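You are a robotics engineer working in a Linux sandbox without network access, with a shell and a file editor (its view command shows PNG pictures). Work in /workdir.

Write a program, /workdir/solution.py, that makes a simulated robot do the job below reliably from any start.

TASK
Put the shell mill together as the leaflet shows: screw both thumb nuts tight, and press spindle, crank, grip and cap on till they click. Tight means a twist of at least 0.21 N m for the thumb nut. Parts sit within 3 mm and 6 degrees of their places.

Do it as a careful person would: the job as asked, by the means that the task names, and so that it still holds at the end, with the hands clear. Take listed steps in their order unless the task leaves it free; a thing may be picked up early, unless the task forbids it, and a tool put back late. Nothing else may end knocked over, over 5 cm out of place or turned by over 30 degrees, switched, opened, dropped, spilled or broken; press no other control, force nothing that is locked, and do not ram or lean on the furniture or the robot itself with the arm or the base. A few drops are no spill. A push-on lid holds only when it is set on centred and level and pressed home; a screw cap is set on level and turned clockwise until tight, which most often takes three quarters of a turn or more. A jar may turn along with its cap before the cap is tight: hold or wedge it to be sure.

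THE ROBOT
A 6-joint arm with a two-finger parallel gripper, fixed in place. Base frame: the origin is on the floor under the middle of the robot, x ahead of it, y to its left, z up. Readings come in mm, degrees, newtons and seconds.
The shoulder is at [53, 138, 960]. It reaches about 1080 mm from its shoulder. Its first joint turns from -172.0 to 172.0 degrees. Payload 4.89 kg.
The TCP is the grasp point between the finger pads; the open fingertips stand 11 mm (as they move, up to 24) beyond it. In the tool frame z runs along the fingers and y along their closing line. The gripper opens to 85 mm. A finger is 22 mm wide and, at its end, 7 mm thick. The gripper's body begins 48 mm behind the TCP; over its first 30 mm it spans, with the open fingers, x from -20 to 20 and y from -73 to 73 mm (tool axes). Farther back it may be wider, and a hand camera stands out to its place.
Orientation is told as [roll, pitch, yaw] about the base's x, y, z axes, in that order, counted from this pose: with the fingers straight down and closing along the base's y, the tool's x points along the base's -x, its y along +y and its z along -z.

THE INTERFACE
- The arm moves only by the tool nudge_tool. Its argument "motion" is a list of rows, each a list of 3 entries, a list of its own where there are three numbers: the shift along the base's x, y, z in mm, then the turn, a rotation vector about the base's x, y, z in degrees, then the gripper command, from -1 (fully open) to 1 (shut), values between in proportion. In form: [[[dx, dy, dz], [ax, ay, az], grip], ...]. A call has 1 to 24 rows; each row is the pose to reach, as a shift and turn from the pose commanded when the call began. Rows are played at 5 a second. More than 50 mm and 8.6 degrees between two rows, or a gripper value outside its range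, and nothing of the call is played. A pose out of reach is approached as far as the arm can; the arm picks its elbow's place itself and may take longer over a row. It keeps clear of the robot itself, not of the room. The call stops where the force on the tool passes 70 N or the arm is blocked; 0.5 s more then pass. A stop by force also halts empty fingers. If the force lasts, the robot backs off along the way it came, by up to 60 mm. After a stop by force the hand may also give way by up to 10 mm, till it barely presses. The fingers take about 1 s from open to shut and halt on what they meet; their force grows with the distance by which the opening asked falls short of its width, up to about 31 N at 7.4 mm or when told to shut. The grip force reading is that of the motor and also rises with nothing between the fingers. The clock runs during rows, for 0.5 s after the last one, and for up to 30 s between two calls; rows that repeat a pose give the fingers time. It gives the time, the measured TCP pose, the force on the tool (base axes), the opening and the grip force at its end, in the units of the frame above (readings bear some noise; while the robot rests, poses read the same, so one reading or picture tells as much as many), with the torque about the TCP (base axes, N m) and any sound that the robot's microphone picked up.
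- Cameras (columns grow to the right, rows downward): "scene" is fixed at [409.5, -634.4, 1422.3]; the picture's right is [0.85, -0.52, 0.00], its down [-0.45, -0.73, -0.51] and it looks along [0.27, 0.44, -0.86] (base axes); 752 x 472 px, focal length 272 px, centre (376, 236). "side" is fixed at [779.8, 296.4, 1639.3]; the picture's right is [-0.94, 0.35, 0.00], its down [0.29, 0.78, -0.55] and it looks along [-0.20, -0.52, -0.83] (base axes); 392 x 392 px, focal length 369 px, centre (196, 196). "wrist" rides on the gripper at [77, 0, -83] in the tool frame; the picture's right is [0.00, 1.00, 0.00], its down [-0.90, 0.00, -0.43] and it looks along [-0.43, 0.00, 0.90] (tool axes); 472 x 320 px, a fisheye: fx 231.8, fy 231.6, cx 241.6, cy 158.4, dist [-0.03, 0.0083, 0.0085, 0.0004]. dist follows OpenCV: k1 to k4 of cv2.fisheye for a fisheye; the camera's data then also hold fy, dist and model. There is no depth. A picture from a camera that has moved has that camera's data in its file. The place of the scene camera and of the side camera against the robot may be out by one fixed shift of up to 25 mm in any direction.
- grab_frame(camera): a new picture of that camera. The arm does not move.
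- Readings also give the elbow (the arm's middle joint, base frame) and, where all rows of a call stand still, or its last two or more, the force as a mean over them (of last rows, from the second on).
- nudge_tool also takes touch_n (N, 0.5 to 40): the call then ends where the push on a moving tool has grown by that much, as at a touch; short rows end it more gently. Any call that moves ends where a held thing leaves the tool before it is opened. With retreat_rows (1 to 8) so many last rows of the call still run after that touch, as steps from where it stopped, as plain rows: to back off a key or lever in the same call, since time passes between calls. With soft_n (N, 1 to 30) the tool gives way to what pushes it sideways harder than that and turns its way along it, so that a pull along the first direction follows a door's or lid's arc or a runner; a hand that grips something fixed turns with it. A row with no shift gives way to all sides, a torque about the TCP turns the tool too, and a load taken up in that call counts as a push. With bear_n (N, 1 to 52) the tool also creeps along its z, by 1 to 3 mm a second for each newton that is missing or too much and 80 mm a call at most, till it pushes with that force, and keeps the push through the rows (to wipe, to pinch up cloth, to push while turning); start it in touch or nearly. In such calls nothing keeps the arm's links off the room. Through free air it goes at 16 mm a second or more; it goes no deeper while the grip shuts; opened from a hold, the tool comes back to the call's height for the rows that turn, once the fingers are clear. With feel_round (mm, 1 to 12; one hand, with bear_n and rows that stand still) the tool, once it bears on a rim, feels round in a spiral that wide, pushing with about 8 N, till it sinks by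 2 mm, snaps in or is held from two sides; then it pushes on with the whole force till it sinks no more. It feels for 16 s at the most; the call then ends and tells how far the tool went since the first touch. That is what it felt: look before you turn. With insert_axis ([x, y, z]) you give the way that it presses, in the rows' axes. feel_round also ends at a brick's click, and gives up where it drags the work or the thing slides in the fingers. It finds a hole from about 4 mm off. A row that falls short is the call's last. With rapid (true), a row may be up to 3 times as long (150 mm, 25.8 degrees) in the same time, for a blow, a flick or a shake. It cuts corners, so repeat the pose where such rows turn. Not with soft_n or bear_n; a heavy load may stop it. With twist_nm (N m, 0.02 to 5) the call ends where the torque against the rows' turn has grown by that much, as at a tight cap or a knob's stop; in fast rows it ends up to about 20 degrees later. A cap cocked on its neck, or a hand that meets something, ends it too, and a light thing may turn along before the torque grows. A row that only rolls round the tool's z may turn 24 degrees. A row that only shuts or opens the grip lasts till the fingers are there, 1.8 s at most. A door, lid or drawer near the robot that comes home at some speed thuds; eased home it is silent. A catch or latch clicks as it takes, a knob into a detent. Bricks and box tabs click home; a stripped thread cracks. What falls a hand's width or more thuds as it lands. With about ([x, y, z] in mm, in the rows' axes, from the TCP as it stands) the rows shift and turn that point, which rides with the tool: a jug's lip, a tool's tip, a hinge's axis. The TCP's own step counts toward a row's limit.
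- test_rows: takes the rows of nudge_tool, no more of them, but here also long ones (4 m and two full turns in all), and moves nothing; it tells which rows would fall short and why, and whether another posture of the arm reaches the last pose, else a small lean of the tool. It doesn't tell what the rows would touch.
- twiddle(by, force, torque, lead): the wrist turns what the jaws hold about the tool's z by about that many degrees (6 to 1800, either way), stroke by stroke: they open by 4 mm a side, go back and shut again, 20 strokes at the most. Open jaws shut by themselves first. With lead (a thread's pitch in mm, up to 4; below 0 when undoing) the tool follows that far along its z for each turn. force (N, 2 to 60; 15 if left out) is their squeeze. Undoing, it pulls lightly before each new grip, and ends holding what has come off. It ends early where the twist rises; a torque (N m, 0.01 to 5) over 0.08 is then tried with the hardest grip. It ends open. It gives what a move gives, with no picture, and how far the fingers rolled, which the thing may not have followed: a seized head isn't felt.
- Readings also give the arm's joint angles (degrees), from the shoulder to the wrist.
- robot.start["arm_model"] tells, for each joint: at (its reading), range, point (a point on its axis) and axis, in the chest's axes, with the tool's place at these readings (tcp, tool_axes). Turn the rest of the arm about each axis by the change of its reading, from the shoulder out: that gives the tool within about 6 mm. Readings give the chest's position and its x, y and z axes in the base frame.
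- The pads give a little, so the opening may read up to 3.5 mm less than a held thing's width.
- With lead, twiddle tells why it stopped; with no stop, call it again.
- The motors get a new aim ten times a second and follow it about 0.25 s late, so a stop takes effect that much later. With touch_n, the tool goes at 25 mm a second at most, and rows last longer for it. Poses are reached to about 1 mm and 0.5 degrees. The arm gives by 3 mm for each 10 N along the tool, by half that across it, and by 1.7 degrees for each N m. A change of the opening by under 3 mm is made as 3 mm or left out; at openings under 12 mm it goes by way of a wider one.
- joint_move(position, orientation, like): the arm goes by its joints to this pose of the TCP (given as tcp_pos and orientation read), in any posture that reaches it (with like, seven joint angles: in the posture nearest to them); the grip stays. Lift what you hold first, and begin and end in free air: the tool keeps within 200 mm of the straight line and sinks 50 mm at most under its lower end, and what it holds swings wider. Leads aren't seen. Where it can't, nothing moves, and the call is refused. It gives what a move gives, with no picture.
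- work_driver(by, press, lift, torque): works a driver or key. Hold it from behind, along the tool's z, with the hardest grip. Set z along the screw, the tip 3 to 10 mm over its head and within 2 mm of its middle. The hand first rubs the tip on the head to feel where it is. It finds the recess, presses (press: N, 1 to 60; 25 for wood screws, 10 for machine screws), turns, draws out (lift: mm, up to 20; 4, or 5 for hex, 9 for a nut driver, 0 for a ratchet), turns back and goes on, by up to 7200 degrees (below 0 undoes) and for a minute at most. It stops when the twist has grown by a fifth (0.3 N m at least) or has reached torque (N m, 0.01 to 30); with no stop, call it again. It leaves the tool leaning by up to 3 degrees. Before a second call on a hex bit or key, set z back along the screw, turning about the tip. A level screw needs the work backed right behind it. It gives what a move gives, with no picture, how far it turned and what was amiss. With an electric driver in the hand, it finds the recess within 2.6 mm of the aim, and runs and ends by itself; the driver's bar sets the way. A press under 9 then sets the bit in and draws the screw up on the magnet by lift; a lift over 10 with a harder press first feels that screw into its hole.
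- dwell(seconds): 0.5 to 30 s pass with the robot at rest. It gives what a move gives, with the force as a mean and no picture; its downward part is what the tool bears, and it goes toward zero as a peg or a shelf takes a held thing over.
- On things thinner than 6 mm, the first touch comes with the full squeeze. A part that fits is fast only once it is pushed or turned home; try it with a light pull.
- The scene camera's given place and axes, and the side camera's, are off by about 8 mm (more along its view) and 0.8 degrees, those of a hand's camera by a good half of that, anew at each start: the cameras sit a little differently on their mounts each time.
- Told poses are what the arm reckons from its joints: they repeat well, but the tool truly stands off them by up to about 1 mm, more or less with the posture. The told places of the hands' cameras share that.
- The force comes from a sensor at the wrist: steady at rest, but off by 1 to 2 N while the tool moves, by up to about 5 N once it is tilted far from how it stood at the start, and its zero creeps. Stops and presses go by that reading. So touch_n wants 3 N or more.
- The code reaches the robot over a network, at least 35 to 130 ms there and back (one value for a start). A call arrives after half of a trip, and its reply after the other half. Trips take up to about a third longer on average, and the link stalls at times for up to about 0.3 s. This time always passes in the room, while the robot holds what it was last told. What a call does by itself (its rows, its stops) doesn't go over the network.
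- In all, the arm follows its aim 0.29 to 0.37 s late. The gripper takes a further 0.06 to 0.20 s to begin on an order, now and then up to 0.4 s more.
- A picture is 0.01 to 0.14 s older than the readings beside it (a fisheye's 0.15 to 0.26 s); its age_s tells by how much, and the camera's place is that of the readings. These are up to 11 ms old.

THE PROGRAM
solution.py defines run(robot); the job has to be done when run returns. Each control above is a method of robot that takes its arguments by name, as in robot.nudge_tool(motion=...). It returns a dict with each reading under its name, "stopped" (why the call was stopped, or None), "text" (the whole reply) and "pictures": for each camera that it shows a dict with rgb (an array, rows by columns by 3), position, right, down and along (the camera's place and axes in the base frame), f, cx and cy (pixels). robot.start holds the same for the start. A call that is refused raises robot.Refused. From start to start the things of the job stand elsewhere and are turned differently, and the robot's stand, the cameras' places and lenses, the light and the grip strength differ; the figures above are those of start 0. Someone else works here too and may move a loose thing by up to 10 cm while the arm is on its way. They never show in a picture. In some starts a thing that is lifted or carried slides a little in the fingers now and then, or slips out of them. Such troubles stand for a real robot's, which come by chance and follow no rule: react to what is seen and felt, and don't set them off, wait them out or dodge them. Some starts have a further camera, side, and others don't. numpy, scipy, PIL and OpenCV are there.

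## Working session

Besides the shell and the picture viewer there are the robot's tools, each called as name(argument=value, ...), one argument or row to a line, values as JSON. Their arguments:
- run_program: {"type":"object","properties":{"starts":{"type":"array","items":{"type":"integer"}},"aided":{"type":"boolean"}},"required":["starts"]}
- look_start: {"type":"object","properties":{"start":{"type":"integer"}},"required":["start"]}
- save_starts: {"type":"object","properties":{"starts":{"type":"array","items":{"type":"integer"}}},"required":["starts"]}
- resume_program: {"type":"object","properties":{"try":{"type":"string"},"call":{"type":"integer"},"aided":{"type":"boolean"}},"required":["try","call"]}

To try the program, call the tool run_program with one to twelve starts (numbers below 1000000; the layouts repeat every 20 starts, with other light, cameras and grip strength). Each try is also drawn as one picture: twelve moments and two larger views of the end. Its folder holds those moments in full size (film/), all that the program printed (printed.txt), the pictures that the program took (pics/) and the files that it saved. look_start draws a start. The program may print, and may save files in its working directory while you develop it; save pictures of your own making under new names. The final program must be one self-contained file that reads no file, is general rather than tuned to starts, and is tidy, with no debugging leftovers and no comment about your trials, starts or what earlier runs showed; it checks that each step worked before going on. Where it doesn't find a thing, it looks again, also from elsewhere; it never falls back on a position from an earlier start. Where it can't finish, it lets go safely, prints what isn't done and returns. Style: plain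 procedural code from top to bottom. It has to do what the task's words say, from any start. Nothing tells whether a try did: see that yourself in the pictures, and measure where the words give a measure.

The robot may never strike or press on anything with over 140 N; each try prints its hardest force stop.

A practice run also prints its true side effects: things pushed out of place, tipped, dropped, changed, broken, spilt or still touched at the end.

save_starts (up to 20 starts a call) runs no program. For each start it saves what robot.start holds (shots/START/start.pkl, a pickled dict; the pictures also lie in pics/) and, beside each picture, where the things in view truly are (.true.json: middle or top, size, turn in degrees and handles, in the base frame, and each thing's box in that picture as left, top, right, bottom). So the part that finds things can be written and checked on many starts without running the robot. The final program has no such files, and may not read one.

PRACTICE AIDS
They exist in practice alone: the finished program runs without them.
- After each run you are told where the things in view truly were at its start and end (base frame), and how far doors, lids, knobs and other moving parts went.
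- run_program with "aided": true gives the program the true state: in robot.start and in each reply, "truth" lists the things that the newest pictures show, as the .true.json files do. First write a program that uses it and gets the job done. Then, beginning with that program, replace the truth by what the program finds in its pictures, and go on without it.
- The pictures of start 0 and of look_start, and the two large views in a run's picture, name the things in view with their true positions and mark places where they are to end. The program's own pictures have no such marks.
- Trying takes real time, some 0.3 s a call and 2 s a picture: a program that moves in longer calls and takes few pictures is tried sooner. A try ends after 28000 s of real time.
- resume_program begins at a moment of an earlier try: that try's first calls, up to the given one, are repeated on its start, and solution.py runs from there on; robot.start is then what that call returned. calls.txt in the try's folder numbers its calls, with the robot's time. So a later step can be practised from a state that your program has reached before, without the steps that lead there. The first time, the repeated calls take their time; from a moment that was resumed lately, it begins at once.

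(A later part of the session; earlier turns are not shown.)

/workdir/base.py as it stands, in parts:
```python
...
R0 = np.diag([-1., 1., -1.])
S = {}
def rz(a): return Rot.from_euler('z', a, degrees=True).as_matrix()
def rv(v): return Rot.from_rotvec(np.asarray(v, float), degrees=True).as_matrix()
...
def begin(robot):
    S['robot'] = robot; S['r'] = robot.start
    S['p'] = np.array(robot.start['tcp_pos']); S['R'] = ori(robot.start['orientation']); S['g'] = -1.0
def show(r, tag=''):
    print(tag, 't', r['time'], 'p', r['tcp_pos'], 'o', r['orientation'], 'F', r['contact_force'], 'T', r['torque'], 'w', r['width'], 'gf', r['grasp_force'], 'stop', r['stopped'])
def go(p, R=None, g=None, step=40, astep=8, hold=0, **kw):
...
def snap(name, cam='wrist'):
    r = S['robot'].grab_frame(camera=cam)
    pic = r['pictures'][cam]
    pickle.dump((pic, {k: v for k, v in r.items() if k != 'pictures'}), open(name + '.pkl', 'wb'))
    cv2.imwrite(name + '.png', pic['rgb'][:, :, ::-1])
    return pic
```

run_program(
  starts=[0],
  aided=true,
)

```text
start 0: the program ran to its end; ended at 21 s after 23 calls; force stops 0; side effects: none; picture: runs/003_start0/film.png
truly, at the start (base frame, mm): mill drawer middle [698.0, 65.0, 775.0], turned -24.0 degrees; coil spring middle [531.0, -45.0, 756.0], turned -64.0 degrees; cone burr middle [493.0, -138.0, 764.0], turned 164.0 degrees; ring burr middle [891.0, -71.0, 751.0], turned 67.0 degrees; red hopper middle [460.0, -382.0, 773.0], turned -135.0 degrees; bridge bar middle [210.0, -409.0, 752.0], turned -62.0 degrees; blue spacer middle [355.0, -536.0, 762.0], turned 47.0 degrees; mill spindle middle [679.0, -184.0, 821.0], turned -135.0 degrees; thumb nut middle [432.0, -459.0, 757.0], turned -161.0 degrees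; thumb nut middle [259.0, -284.0, 757.0], turned -122.0 degrees; crank arm middle [345.0, -265.0, 761.0], turned -87.0 degrees; crank grip middle [305.0, -397.0, 764.0], turned -146.0 degrees; spindle cap middle [818.0, -12.0, 749.0], turned 119.0 degrees
truly, at the end (base frame, mm): mill drawer middle [698.0, 65.0, 775.0], turned -24.0 degrees; coil spring middle [531.0, -45.0, 756.0], turned -64.0 degrees; cone burr middle [493.0, -138.0, 764.0], turned 164.0 degrees; ring burr middle [891.0, -71.0, 751.0], turned 67.0 degrees; red hopper middle [460.0, -382.0, 773.0], turned -135.0 degrees; bridge bar middle [210.0, -409.0, 752.0], turned -62.0 degrees; blue spacer middle [355.0, -536.0, 762.0], turned 47.0 degrees; mill spindle middle [679.0, -184.0, 821.0], turned -135.0 degrees; thumb nut middle [432.0, -459.0, 757.0], turned -161.0 degrees; thumb nut middle [259.0, -284.0, 757.0], turned -122.0 degrees; crank arm middle [345.0, -265.0, 761.0], turned -87.0 degrees; crank grip middle [305.0, -397.0, 764.0], turned -146.0 degrees; spindle cap middle [818.0, -12.0, 749.0], turned 119.0 degrees; shell mill leaflet middle [754.0, -458.0, 873.0], turned -142.0 degrees; mill box middle [551.0, -255.0, 839.0], turned -135.0 degrees; white board middle [516.0, -219.0, 759.0], turned -135.0 degrees
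 'mill spindle', 'centre': [679.0, -184.0, 821.0], 'size': [10.0, 10.0, 142.0], 'yaw': -135.0, 'tilt': 0, 'foot_top_z': [750.0, 892.0]}, {'name': 'thumb nut', 'centre': [432.0, -459.0, 757.0], 'size': [28.0, 28.0, 14.0], 'yaw': -161.0, 'tilt': 0, 'foot_top_z': [750.0, 764.0]}, {'name': 'thumb nut', 'centre': [259.0, -284.0, 757.0], 'size': [28.0, 28.0, 14.0], 'yaw': -122.0, 'tilt': 0, 'foot_top_z': [750.0, 764.0]}, {'name': 'crank arm', 'centre': [345.0, -265.0, 761.0], 'size': [115.0, 24.0, 30.0], 'yaw': -87.0, 'tilt': 90, 'foot_top_z': [749.0, 774.0]}, {'name': 'crank grip', 'centre': [305.0, -397.0, 764.0], 'size': [30.0, 30.0, 40.0], 'yaw': -146.0, 'tilt': 81, 'foot_top_z': [746.0, 782.0]}, {'name': 'spindle cap', 'centre': [818.0, -12.0, 749.0], 'size': [20.0, 20.0, 17.0], 'yaw': 119.0, 'tilt': 0, 'foot_top_z': [740.0, 757.0]}, {'name': 'mill box', 'centre': [551.0, -255.0, 839.0], 'size': [156.0, 156.0, 178.0], 'yaw': -135.0, 'tilt': 0, 'foot_top_z': [750.0, 928.0]}, {'name': 'white board', 'centre': [516.0, -219.0, 759.0], 'size': [680.0, 280.0, 38.0], 'yaw': -135.0, 'tilt': 0, 'foot_top_z': [740.0, 778.0]}, {'name': 'shell mill leaflet', 'centre': [754.0, -458.0, 873.0], 'size': [420.0, 193.0, 265.0], 'yaw': -142.0, 'tilt': 0, 'foot_top_z': [740.0, 1005.0]}]} []
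 t 5.7 p [796.0, -286.8, 1020.1] o [-0.2, -29.9, -45.1] F [-1.8, 0.1, 1.0] T [0.08, -0.17, 0.08] w 85.3 gf 0.1 stop None
 t 7.0 p [742.6, -339.7, 1019.7] o [0.1, -30.1, -45.1] F [-1.1, -0.5, -0.3] T [0.11, -0.14, 0.09] w 85.3 gf 0.1 stop None
 t 8.4 p [690.0, -393.3, 1020.2] o [0.1, -30.1, -45.1] F [0.2, 0.4, 0.1] T [0.01, 0.02, -0.02] w 85.3 gf 0.1 stop None
 t 9.8 p [637.1, -445.8, 1019.5] o [0.1, -30.1, -45.1] F [-0.7, 0.3, -0.4] T [-0.01, -0.08, 0.01] w 85.3 gf 0.0 stop None
 t 11.2 p [583.5, -498.8, 1020.1] o [0.1, -30.1, -45.1] F [0.2, 0.4, 0.0] T [-0.01, 0.03, -0.03] w 85.3 gf 0.1 stop None
 t 13.8 p [778.2, -268.7, 965.0] o [0.0, -30.1, -45.1] F [-0.8, -0.2, 0.9] T [0.09, -0.07, 0.07] w 85.3 gf 0.0 stop None
 t 15.2 p [725.5, -322.3, 965.1] o [0.1, -30.1, -45.1] F [0.2, 0.7, 0.3] T [-0.02, 0.06, -0.02] w 85.3 gf 0.0 stop None
 t 16.6 p [672.0, -375.2, 965.4] o [0.1, -30.1, -45.1] F [-0.5, 0.2, 0.1] T [0.03, -0.03, 0.03] w 85.3 gf 0.1 stop None
 t 17.9 p [619.0, -428.3, 965.2] o [0.1, -30.1, -45.1] F [-0.4, 0.9, 0.4] T [-0.03, -0.02, -0.01] w 85.3 gf 0.0 stop None
 t 19.3 p [566.2, -481.2, 964.8] o [0.1, -30.1, -45.1] F [-0.7, 0.2, -0.4] T [0.01, -0.08, 0.03] w 85.3 gf 0.1 stop None
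```

```bash
cd /workdir; ls runs/003_start0 runs/003_start0/*/ | head -70; head -c 1500 runs/003_start0/printed.txt; cat runs/003_start0/calls.txt | head -5; python3 -c "
import cv2,numpy as np
ims=[cv2.imread(f'runs/003_start0/leaf{i}.png') for i in range(10)]
cv2.imwrite('v/a.png',np.vstack([np.hstack(ims[0:5:2]),np.hstack(ims[5:10:2])]))
"
```

```text
runs/003_start0:
calls.txt
film
film.png
leaf0.pkl
leaf0.png
leaf1.pkl
leaf1.png
leaf2.pkl
leaf2.png
leaf3.pkl
leaf3.png
leaf4.pkl
leaf4.png
leaf5.pkl
leaf5.png
leaf6.pkl
leaf6.png
leaf7.pkl
leaf7.png
leaf8.pkl
leaf8.png
leaf9.pkl
leaf9.png
pics
printed.txt
solution.py
top.pkl
top.png

runs/003_start0/film/:
00_0s.png
01_0s.png
02_6s.png
03_6s.png
04_6s.png
05_11s.png
06_11s.png
07_17s.png
08_17s.png
09_17s.png
10_21s.png
11_21s.png

runs/003_start0/pics/:
000_scene.json
000_scene.png
000_side.json
000_side.png
000_wrist.json
000_wrist.png
002_wrist.json
002_wrist.png
005_wrist.json
005_wrist.png
007_wrist.json
007_wrist.png
009_wrist.json
009_wrist.png
011_wrist.json
011_wrist.png
014_wrist.json
014_wrist.png
016_wrist.json
016_wrist.png
018_wrist.json
018_wrist.png
021_wrist.json
021_wrist.png
023_wrist.json
time: 3.3
tcp_pos: [551.5, -254.8, 1079.7]
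orientation: [0.1, -0.1, -45.0]
contact_force: [0.2, 0.6, -0.7]
torque: [-0.08, 0.04, 0.04]
width: 85.3
grasp_force: 0.1
joint angles: [-41.5, 6.6, 0.0, 92.2, 99.0, 89.9, 3.5]
elbow: [101.1, -27.1, 1382.0]
joints allow a turn about the tool's z of: [170.0, -170.0]
chest position: [0.2, -0.1, 960.1]
chest axes: [[1.0, -0.0001, 0.0], [0.0001, 1.0, 0.0], [0.0, 0.0, 1.0]]
{'stopped': None, 'time': 3.3, 'tcp_pos': [551.5, -254.8, 1079.7], 'orientation': [0.1, -0.1, -45.0], 'contact_force': [0.2, 0.6, -0.7], 'torque': [-0.08, 0.04, 0.04], 'width': 85.3, 'grasp_force': 0.1, 'joint angles': [-41.5, 6.6, 0.0, 92.2, 99.0, 89.9, 3.5], 'elbow': [101.1, -27.1, 1382.0], "joints allow a turn about the tool's z of": [170.0, -170.0], 'chest position': [0.2, -0.1, 960.1], 'chest axes': [[1.0, -0.0001, 0.0], [0.0001, 1.0, 0.0], [0.0, 0.0, 1.0]], 'truth': [{'name': 'mill drawer', 'centre': [698.0, 65.0, 775.0], 'size': [108.0, 128.0, 50.0], 'yaw': -24.0, 'tilt': 0, 'foot_top_z': [750.0, 800.0]}, {'name': 'coil spring', 'centre': [531.0, -45.0, 756.0], 'size': [17.0, 16.0, 12.0], 'yaw': -64.0, 'tilt': 0, 'foot_top_z': [750.0, 762.0]}, {'name': 'cone burr', 'centre': [493.0, -138.0, 764.0], 'size': [32.0, 32.0, 28.0], 'yaw': 164.0, 'tilt': 0, 'foot_top_z': [750.0, 778.0]}, {'name': 'ring burr', 'centre': [891.0, -71.0, 751.0], 'size': [48.0, 48.0, 22.0], 'yaw': 67.0, 'tilt': 0, 'foot_top_z': [740.0, 762.0]}, {'name': 'red hopper', 'centre': [460.0, -382.01 3.3 s nudge_tool
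2 3.3 s grab_frame
3 5.7 s nudge_tool
4 5.7 s grab_frame
5 7.0 s nudge_tool
```

View /workdir/v/a.png

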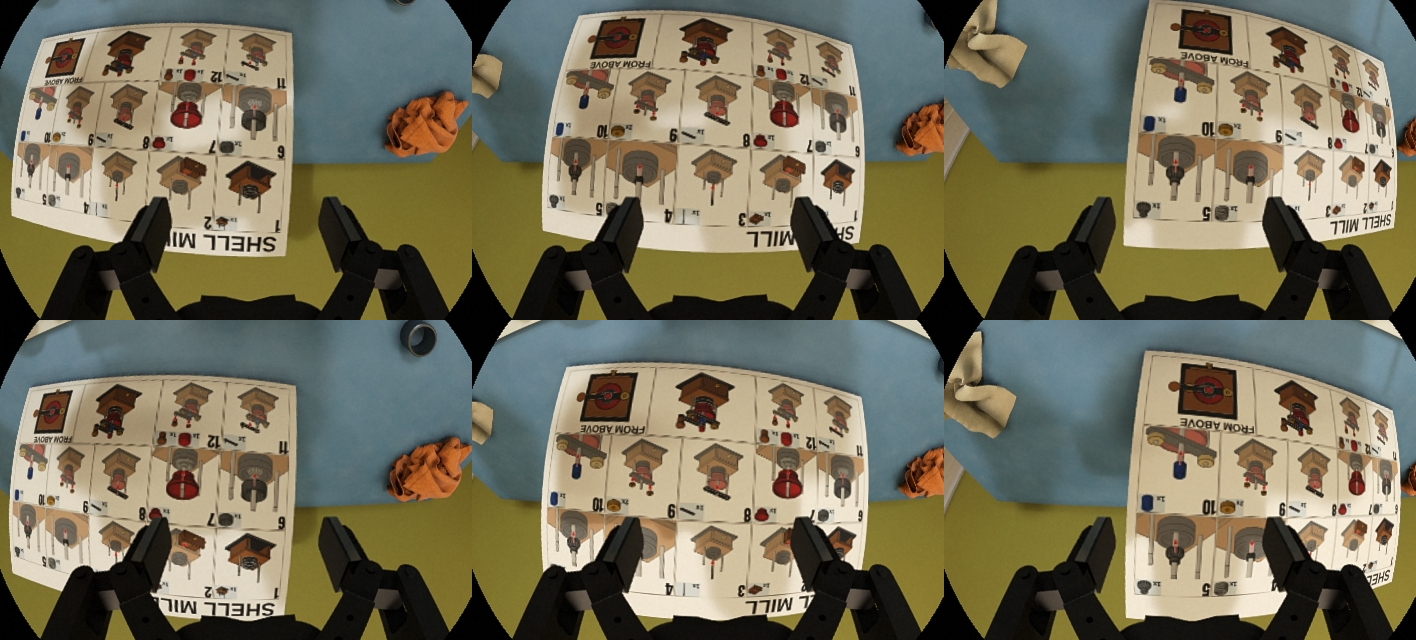

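```bash
cd /workdir; cat > cam.py <<'E'
import numpy as np, cv2, pickle
def project(pic, P):
    P=np.asarray(P,float); d=P-pic['position']
    x,y,z=d@pic['right'],d@pic['down'],d@pic['along']
    if pic.get('model')=='fisheye':
        r=np.hypot(x,y)+1e-9; t=np.arctan2(r,z); k=pic['dist']; t2=t*t
        td=t*(1+t2*(k[0]+t2*(k[1]+t2*(k[2]+t2*k[3]))))
        return np.stack([pic['cx']+pic['f']*td*x/r,pic['cy']+pic['fy']*td*y/r],-1)
    return np.stack([pic['cx']+pic['f']*x/z,pic['cy']+pic['f']*y/z],-1)
def rect(pic,o,a,b,w,h,interp=cv2.INTER_CUBIC):
    X,Y=np.meshgrid(np.arange(w),np.arange(h))
    uv=project(pic,np.asarray(o)+X[...,None]*a+Y[...,None]*b).astype(np.float32)
    return cv2.remap(pic['rgb'],uv[...,0],uv[...,1],interp)
E
cat > body.py <<'E'
def run(robot):
    begin(robot)
    Z = np.array([0, 0, 1.]); c = np.array([754., -458, 740]); U = rz(-142) @ [1, 0, 0]; V = rz(-52) @ [1, 0, 0]
    up = (96*V + 265*Z); up /= np.linalg.norm(up); n = np.cross(U, up); n *= np.sign(n[2])
    go(np.array([552., -255, 1080]), rz(-52) @ R0)
    i = 0
    for s, tilt in ((275, -35), (190, -28), (125, -15)):
        R = rz(-52) @ rv([0, tilt, 0]) @ R0
        for u in ((-160, -80, 0, 80, 160) if i != 5 else (160, 80, 0, -80, -160)):
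            r = go(c - 96*V + up*s + n*30 + U*u, R, hold=2); show(r)
            snap('leaf%d' % i); i += 1
    go(S['p'] + Z*200)
E
cat base.py body.py > solution.py
```

```text
(no output)
```

run_program(
  starts=[0],
)

```text
start 0: the program ran to its end; ended at 30 s after 32 calls; force stops 0; side effects: none; picture: runs/004_start0/film.png
truly, at the start (base frame, mm): mill drawer middle [698.0, 65.0, 775.0], turned -24.0 degrees; coil spring middle [531.0, -45.0, 756.0], turned -64.0 degrees; cone burr middle [493.0, -138.0, 764.0], turned 164.0 degrees; ring burr middle [891.0, -71.0, 751.0], turned 67.0 degrees; red hopper middle [460.0, -382.0, 773.0], turned -135.0 degrees; bridge bar middle [210.0, -409.0, 752.0], turned -62.0 degrees; blue spacer middle [355.0, -536.0, 762.0], turned 47.0 degrees; mill spindle middle [679.0, -184.0, 821.0], turned -135.0 degrees; thumb nut middle [432.0, -459.0, 757.0], turned -161.0 degrees; thumb nut middle [259.0, -284.0, 757.0], turned -122.0 degrees; crank arm middle [345.0, -265.0, 761.0], turned -87.0 degrees; crank grip middle [305.0, -397.0, 764.0], turned -146.0 degrees; spindle cap middle [818.0, -12.0, 749.0], turned 119.0 degrees
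truly, at the end (base frame, mm): mill drawer middle [698.0, 65.0, 775.0], turned -24.0 degrees; coil spring middle [531.0, -45.0, 756.0], turned -64.0 degrees; cone burr middle [493.0, -138.0, 764.0], turned 164.0 degrees; ring burr middle [891.0, -71.0, 751.0], turned 67.0 degrees; red hopper middle [460.0, -382.0, 773.0], turned -135.0 degrees; bridge bar middle [210.0, -409.0, 752.0], turned -62.0 degrees; blue spacer middle [355.0, -536.0, 762.0], turned 47.0 degrees; mill spindle middle [679.0, -184.0, 821.0], turned -135.0 degrees; thumb nut middle [432.0, -459.0, 757.0], turned -161.0 degrees; thumb nut middle [259.0, -284.0, 757.0], turned -122.0 degrees; crank arm middle [345.0, -265.0, 761.0], turned -87.0 degrees; crank grip middle [305.0, -397.0, 764.0], turned -146.0 degrees; spindle cap middle [818.0, -12.0, 749.0], turned 119.0 degrees; shell mill leaflet middle [754.0, -458.0, 873.0], turned -142.0 degrees; mill box middle [551.0, -255.0, 839.0], turned -135.0 degrees; white board middle [516.0, -219.0, 759.0], turned -135.0 degrees
 t 5.8 p [861.1, -334.7, 1008.6] o [0.1, -35.0, -52.0] F [-1.4, -0.1, 1.0] T [0.12, -0.12, 0.1] w 85.3 gf 0.0 stop None
 t 7.4 p [798.3, -384.6, 1008.8] o [0.1, -35.0, -52.0] F [-0.7, -0.2, 1.1] T [0.14, -0.03, 0.08] w 85.3 gf 0.1 stop None
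 t 9.0 p [735.1, -433.8, 1009.1] o [0.1, -35.0, -52.0] F [-0.8, 0.8, 1.0] T [0.03, -0.04, 0.04] w 85.3 gf 0.1 stop None
 t 10.6 p [672.2, -482.9, 1008.4] o [0.1, -35.0, -52.0] F [0.3, 0.5, 0.5] T [0.03, 0.06, -0.03] w 85.3 gf 0.1 stop None
 t 12.2 p [609.4, -532.4, 1009.3] o [0.1, -35.0, -52.0] F [0.0, 0.3, 0.4] T [0.05, 0.02, 0.01] w 85.3 gf 0.0 stop None
 t 14.0 p [591.2, -509.6, 928.9] o [0.2, -28.0, -52.0] F [-0.2, -0.1, 1.2] T [0.11, 0.02, 0.04] w 85.3 gf 0.1 stop None
 t 15.6 p [654.6, -460.2, 928.7] o [0.2, -28.0, -52.0] F [-0.2, -0.2, 0.0] T [0.07, -0.04, 0.05] w 85.3 gf 0.1 stop None
 t 17.2 p [717.5, -410.9, 928.9] o [0.1, -28.0, -51.9] F [-1.0, 0.0, 0.1] T [0.04, -0.09, 0.07] w 85.3 gf 0.0 stop None
 t 18.8 p [780.6, -362.4, 929.1] o [0.1, -28.0, -52.0] F [-0.9, 0.3, 0.2] T [0.01, -0.11, 0.05] w 85.3 gf 0.1 stop None
 t 20.3 p [843.8, -312.8, 929.0] o [0.1, -28.0, -52.0] F [-0.5, -0.1, 0.3] T [0.05, -0.05, 0.02] w 85.3 gf 0.0 stop None
 t 21.9 p [829.7, -294.9, 867.8] o [0.0, -15.1, -51.9] F [-0.4, 1.2, 0.8] T [-0.13, -0.05, 0.01] w 85.3 gf 0.0 stop None
 t 23.5 p [766.7, -344.3, 867.9] o [0.0, -15.1, -51.9] F [0.3, 0.5, 0.2] T [-0.04, 0.06, 0.01] w 85.3 gf 0.0 stop None
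 t 25.1 p [704.1, -393.4, 868.2] o [0.0, -15.1, -51.9] F [-0.5, 0.8, 0.0] T [-0.08, -0.06, 0.03] w 85.3 gf 0.1 stop None
 t 26.7 p [640.6, -442.9, 867.6] o [0.0, -15.1, -51.9] F [-0.1, 0.4, -0.1] T [-0.03, -0.01, 0.01] w 85.3 gf 0.1 stop None
 t 28.2 p [577.4, -492.2, 867.9] o [0.0, -15.1, -51.9] F [-0.7, 0.3, 0.2] T [0.01, -0.09, 0.02] w 85.3 gf 0.0 stop None
```

```bash
cd /workdir; cat > leaf.py <<'E'
from base import *; from cam import *
Z = np.array([0, 0, 1.]); c = np.array([754., -458, 740]); U = rz(-142) @ [1, 0, 0]; V = rz(-52) @ [1, 0, 0]
up = (96*V + 265*Z); up /= np.linalg.norm(up)
o=c-96*V
rows=[]
k=4
for r,(idx,s0) in enumerate((((0,1,2,3,4),255),((9,8,7,6,5),172),((10,11,12,13,14),92))):
    t=[]
    for i,u in zip(idx,(-160,-80,0,80,160)):
        pic,_=pickle.load(open(f'runs/004_start0/leaf{i}.pkl','rb'))
        t.append(rect(pic,o+up*s0+U*(u-46),U/k,-up/k,92*k,92*k))
    rows.append(np.hstack(t))
cv2.imwrite('v/a.png',np.vstack(rows)[:,:,::-1])
E
python3 leaf.py
```

```text
(no output)
```

View /workdir/v/a.png

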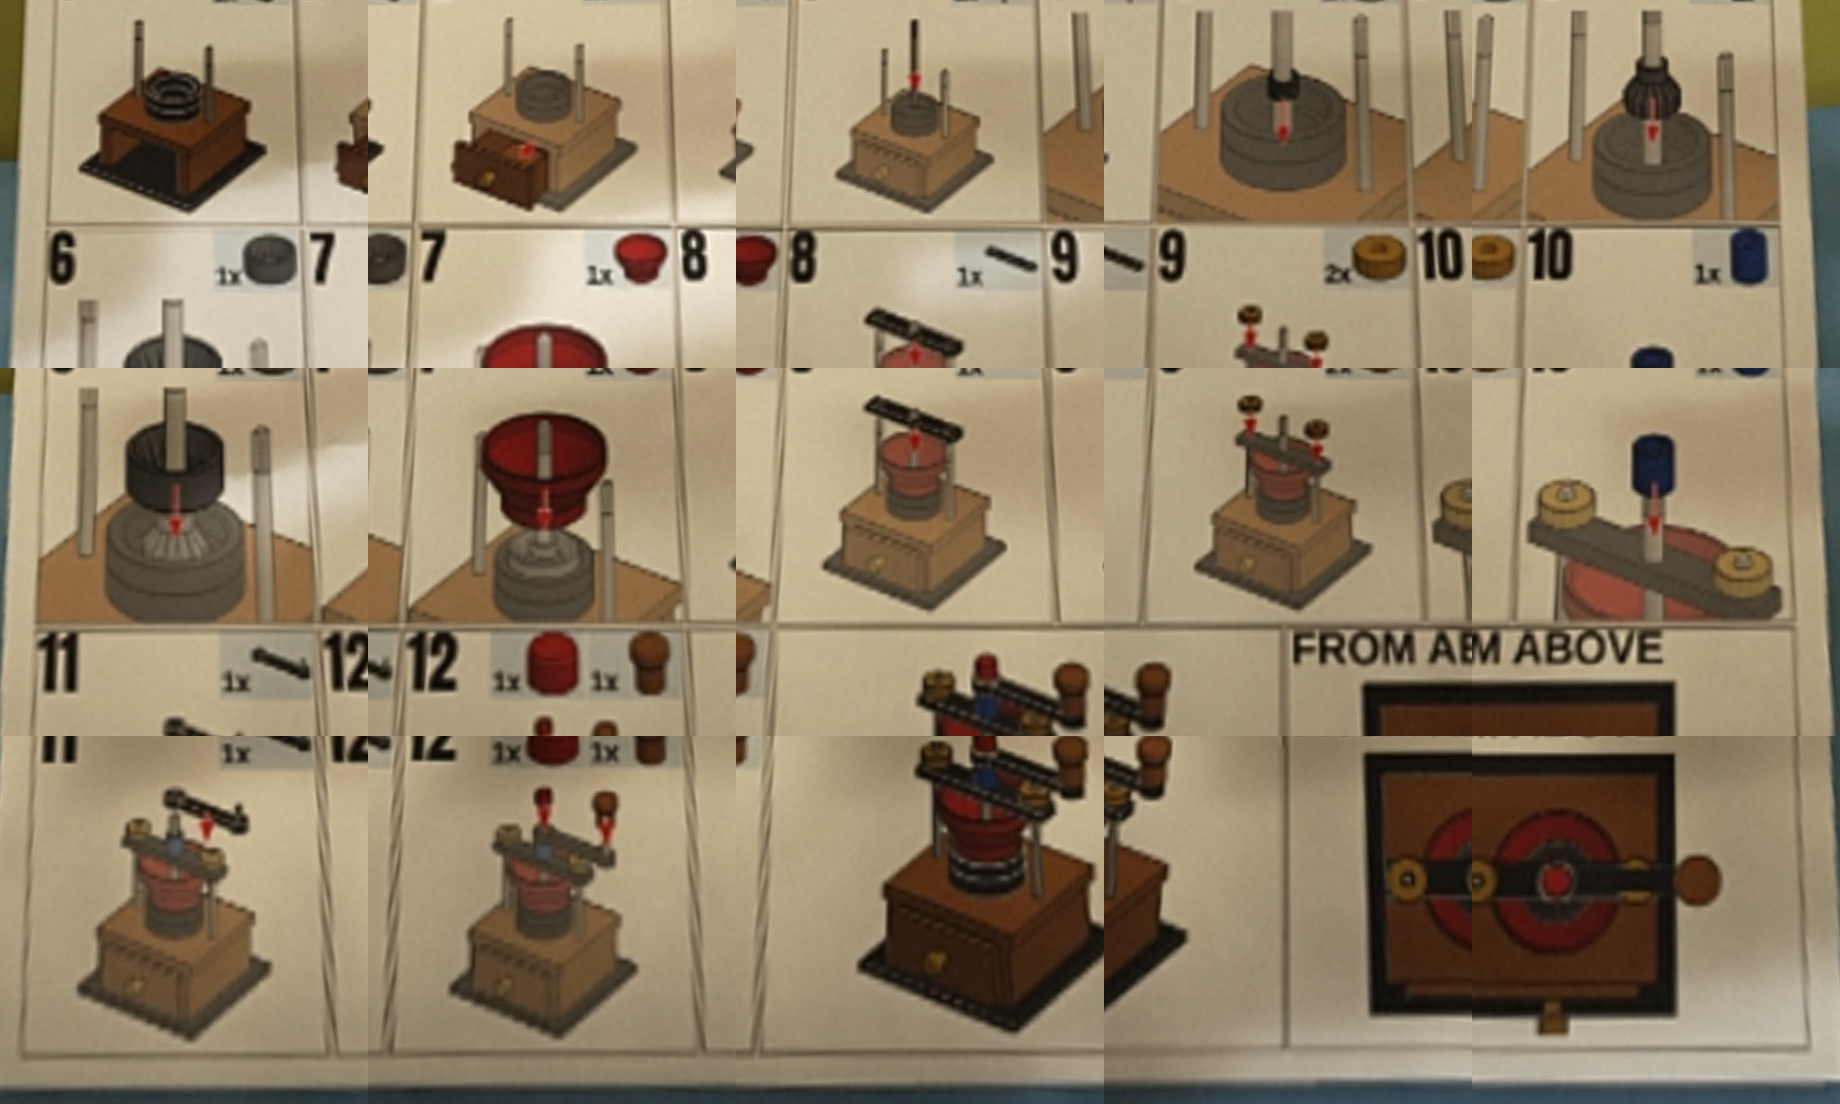

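```bash
cd /workdir; cat > body.py <<'E'
def look(P, yaw, elev, dist, name):
    """camera looks at P along azimuth yaw, elev degrees under the horizontal"""
    R = rz(yaw) @ rv([0, -(64.5 - elev), 0]) @ R0
    along = R @ np.array([-.43, 0, .903])
    p = np.array(P) - along*dist - R @ np.array([77, 0, -83.])
    top = max(p[2], S['p'][2])
    if np.linalg.norm(p - S['p']) > 120 or np.linalg.norm(R - S['R']) > .9:
        go([*S['p'][:2], max(top, 990)]); go([*p[:2], max(top, 990)], R)
    r = go(p, R, hold=3); snap(name)
    if r['stopped']: show(r, name)
def run(robot):
    begin(robot)
    T = {}
    for t in robot.start['truth']: T.setdefault(t['name'].split()[-1] if t['name'] not in ('cone burr','ring burr') else t['name'][:4], np.array(t['centre']))
    box = np.array([551.5, -254.5, 850])
    look(box, -45, 90, 200, 'box0'); look(box, -45, 64.5, 230, 'box1'); look(box - [0, 0, 60], -45, 30, 220, 'box2'); look(box + [0, 0, 50], -45, 20, 170, 'box3')
    look(box, -135, 40, 200, 'box4'); look(box, 45, 90, 200, 'box5')
    look(T['spindle'] + [0, 0, 60], 0, 20, 130, 'sp0'); look(T['spindle'] + [0, 0, 60], 0, 70, 135, 'sp1');  look(T['spindle'] - [0, 0, 10], 0, 50, 190, 'sp2')
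    for n, y in (('drawer', -45), ('spring', -45), ('cone', 45), ('ring', 0), ('hopper', -45), ('bar', -152), ('spacer', -45), ('nut', -45), ('arm', -177), ('grip', 34-180), ('cap', 0)):
        big = 40 if n in ('drawer', 'hopper') else 0
        look(T[n], y, 88, 128 + big, n + '0'); look(T[n], y, 45, 125 + big, n + '1')
    go(S['p'] + [0, 0, 200])
E
cat base.py body.py > solution.py
```

```text
(no output)
```

run_program(
  starts=[0],
  aided=true,
)

```text
start 0: the program ran to its end; ended at 189 s after 117 calls; force stops 0; side effects: none; picture: runs/005_start0/film.png
truly, at the start (base frame, mm): mill drawer middle [698.0, 65.0, 775.0], turned -24.0 degrees; coil spring middle [531.0, -45.0, 756.0], turned -64.0 degrees; cone burr middle [493.0, -138.0, 764.0], turned 164.0 degrees; ring burr middle [891.0, -71.0, 751.0], turned 67.0 degrees; red hopper middle [460.0, -382.0, 773.0], turned -135.0 degrees; bridge bar middle [210.0, -409.0, 752.0], turned -62.0 degrees; blue spacer middle [355.0, -536.0, 762.0], turned 47.0 degrees; mill spindle middle [679.0, -184.0, 821.0], turned -135.0 degrees; thumb nut middle [432.0, -459.0, 757.0], turned -161.0 degrees; thumb nut middle [259.0, -284.0, 757.0], turned -122.0 degrees; crank arm middle [345.0, -265.0, 761.0], turned -87.0 degrees; crank grip middle [305.0, -397.0, 764.0], turned -146.0 degrees; spindle cap middle [818.0, -12.0, 749.0], turned 119.0 degrees
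truly, at the end (base frame, mm): mill drawer middle [698.0, 65.0, 775.0], turned -24.0 degrees; coil spring middle [531.0, -45.0, 756.0], turned -64.0 degrees; cone burr middle [493.0, -138.0, 764.0], turned 164.0 degrees; ring burr middle [891.0, -71.0, 751.0], turned 67.0 degrees; red hopper middle [460.0, -382.0, 773.0], turned -135.0 degrees; bridge bar middle [210.0, -409.0, 752.0], turned -62.0 degrees; blue spacer middle [355.0, -536.0, 762.0], turned 47.0 degrees; mill spindle middle [679.0, -184.0, 821.0], turned -135.0 degrees; thumb nut middle [432.0, -459.0, 757.0], turned -161.0 degrees; thumb nut middle [259.0, -284.0, 757.0], turned -122.0 degrees; crank arm middle [345.0, -265.0, 761.0], turned -87.0 degrees; crank grip middle [309.0, -402.0, 764.0], turned -80.0 degrees; spindle cap middle [818.0, -12.0, 749.0], turned 119.0 degrees; mill box middle [551.0, -255.0, 839.0], turned -135.0 degrees; white board middle [516.0, -219.0, 759.0], turned -135.0 degrees
ring1 t 90.8 p [835.9, -79.8, 797.3] o [-3.4, -26.0, 8.2] F [-1.5, -0.5, -0.3] T [0.1, -0.22, 0.05] w 85.3 gf 0.0 stop stopped in row 8: the arm was blocked (forearm on something outside); the commanded pose is now the measured one
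```

```bash
cd /workdir; cat > mont.py <<'E'
import cv2,numpy as np,sys
def mont(files,cols,crop=None,k=2,out='/workdir/v/a.png',rot=False,gamma=1.0):
    t=[]
    for f in files:
        im=cv2.imread(f) if isinstance(f,str) else f
        if crop: im=im[crop[1]:crop[3],crop[0]:crop[2]]
        im=cv2.resize(im,None,fx=k,fy=k,interpolation=cv2.INTER_CUBIC)
        if gamma!=1: im=(255*(im/255.)**gamma).astype(np.uint8)
        if rot: im=im[::-1,::-1].copy()
        if isinstance(f,str): cv2.putText(im,f.split('/')[-1][:-4],(3,14),0,.5,(0,255,255),1)
        t.append(im)
    while len(t)%cols: t.append(t[0]*0)
    cv2.imwrite(out,np.vstack([np.hstack(t[i:i+cols]) for i in range(0,len(t),cols)]))
E
python3 -c "
from mont import *
d='runs/005_start0/'
mont([d+f'box{i}.png' for i in range(6)],3,(112,10,372,300),2.2,rot=True,gamma=.7)
mont([d+f'{n}.png' for n in 'sp0 sp1 sp2 spring0 spring1 cone0 cone1 ring0 ring1 spacer0 spacer1 nut0 nut1 cap0 cap1'.split()],5,(187,103,297,213),3.4,out='v/b.png',rot=True,gamma=.65)
mont([d+f'{n}.png' for n in 'drawer0 drawer1 hopper0 hopper1 bar0 bar1 arm0 arm1 grip0 grip1'.split()],4,(122,68,362,248),2,out='v/c.png',rot=True,gamma=.65)
"
```

```text
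(no output)
```

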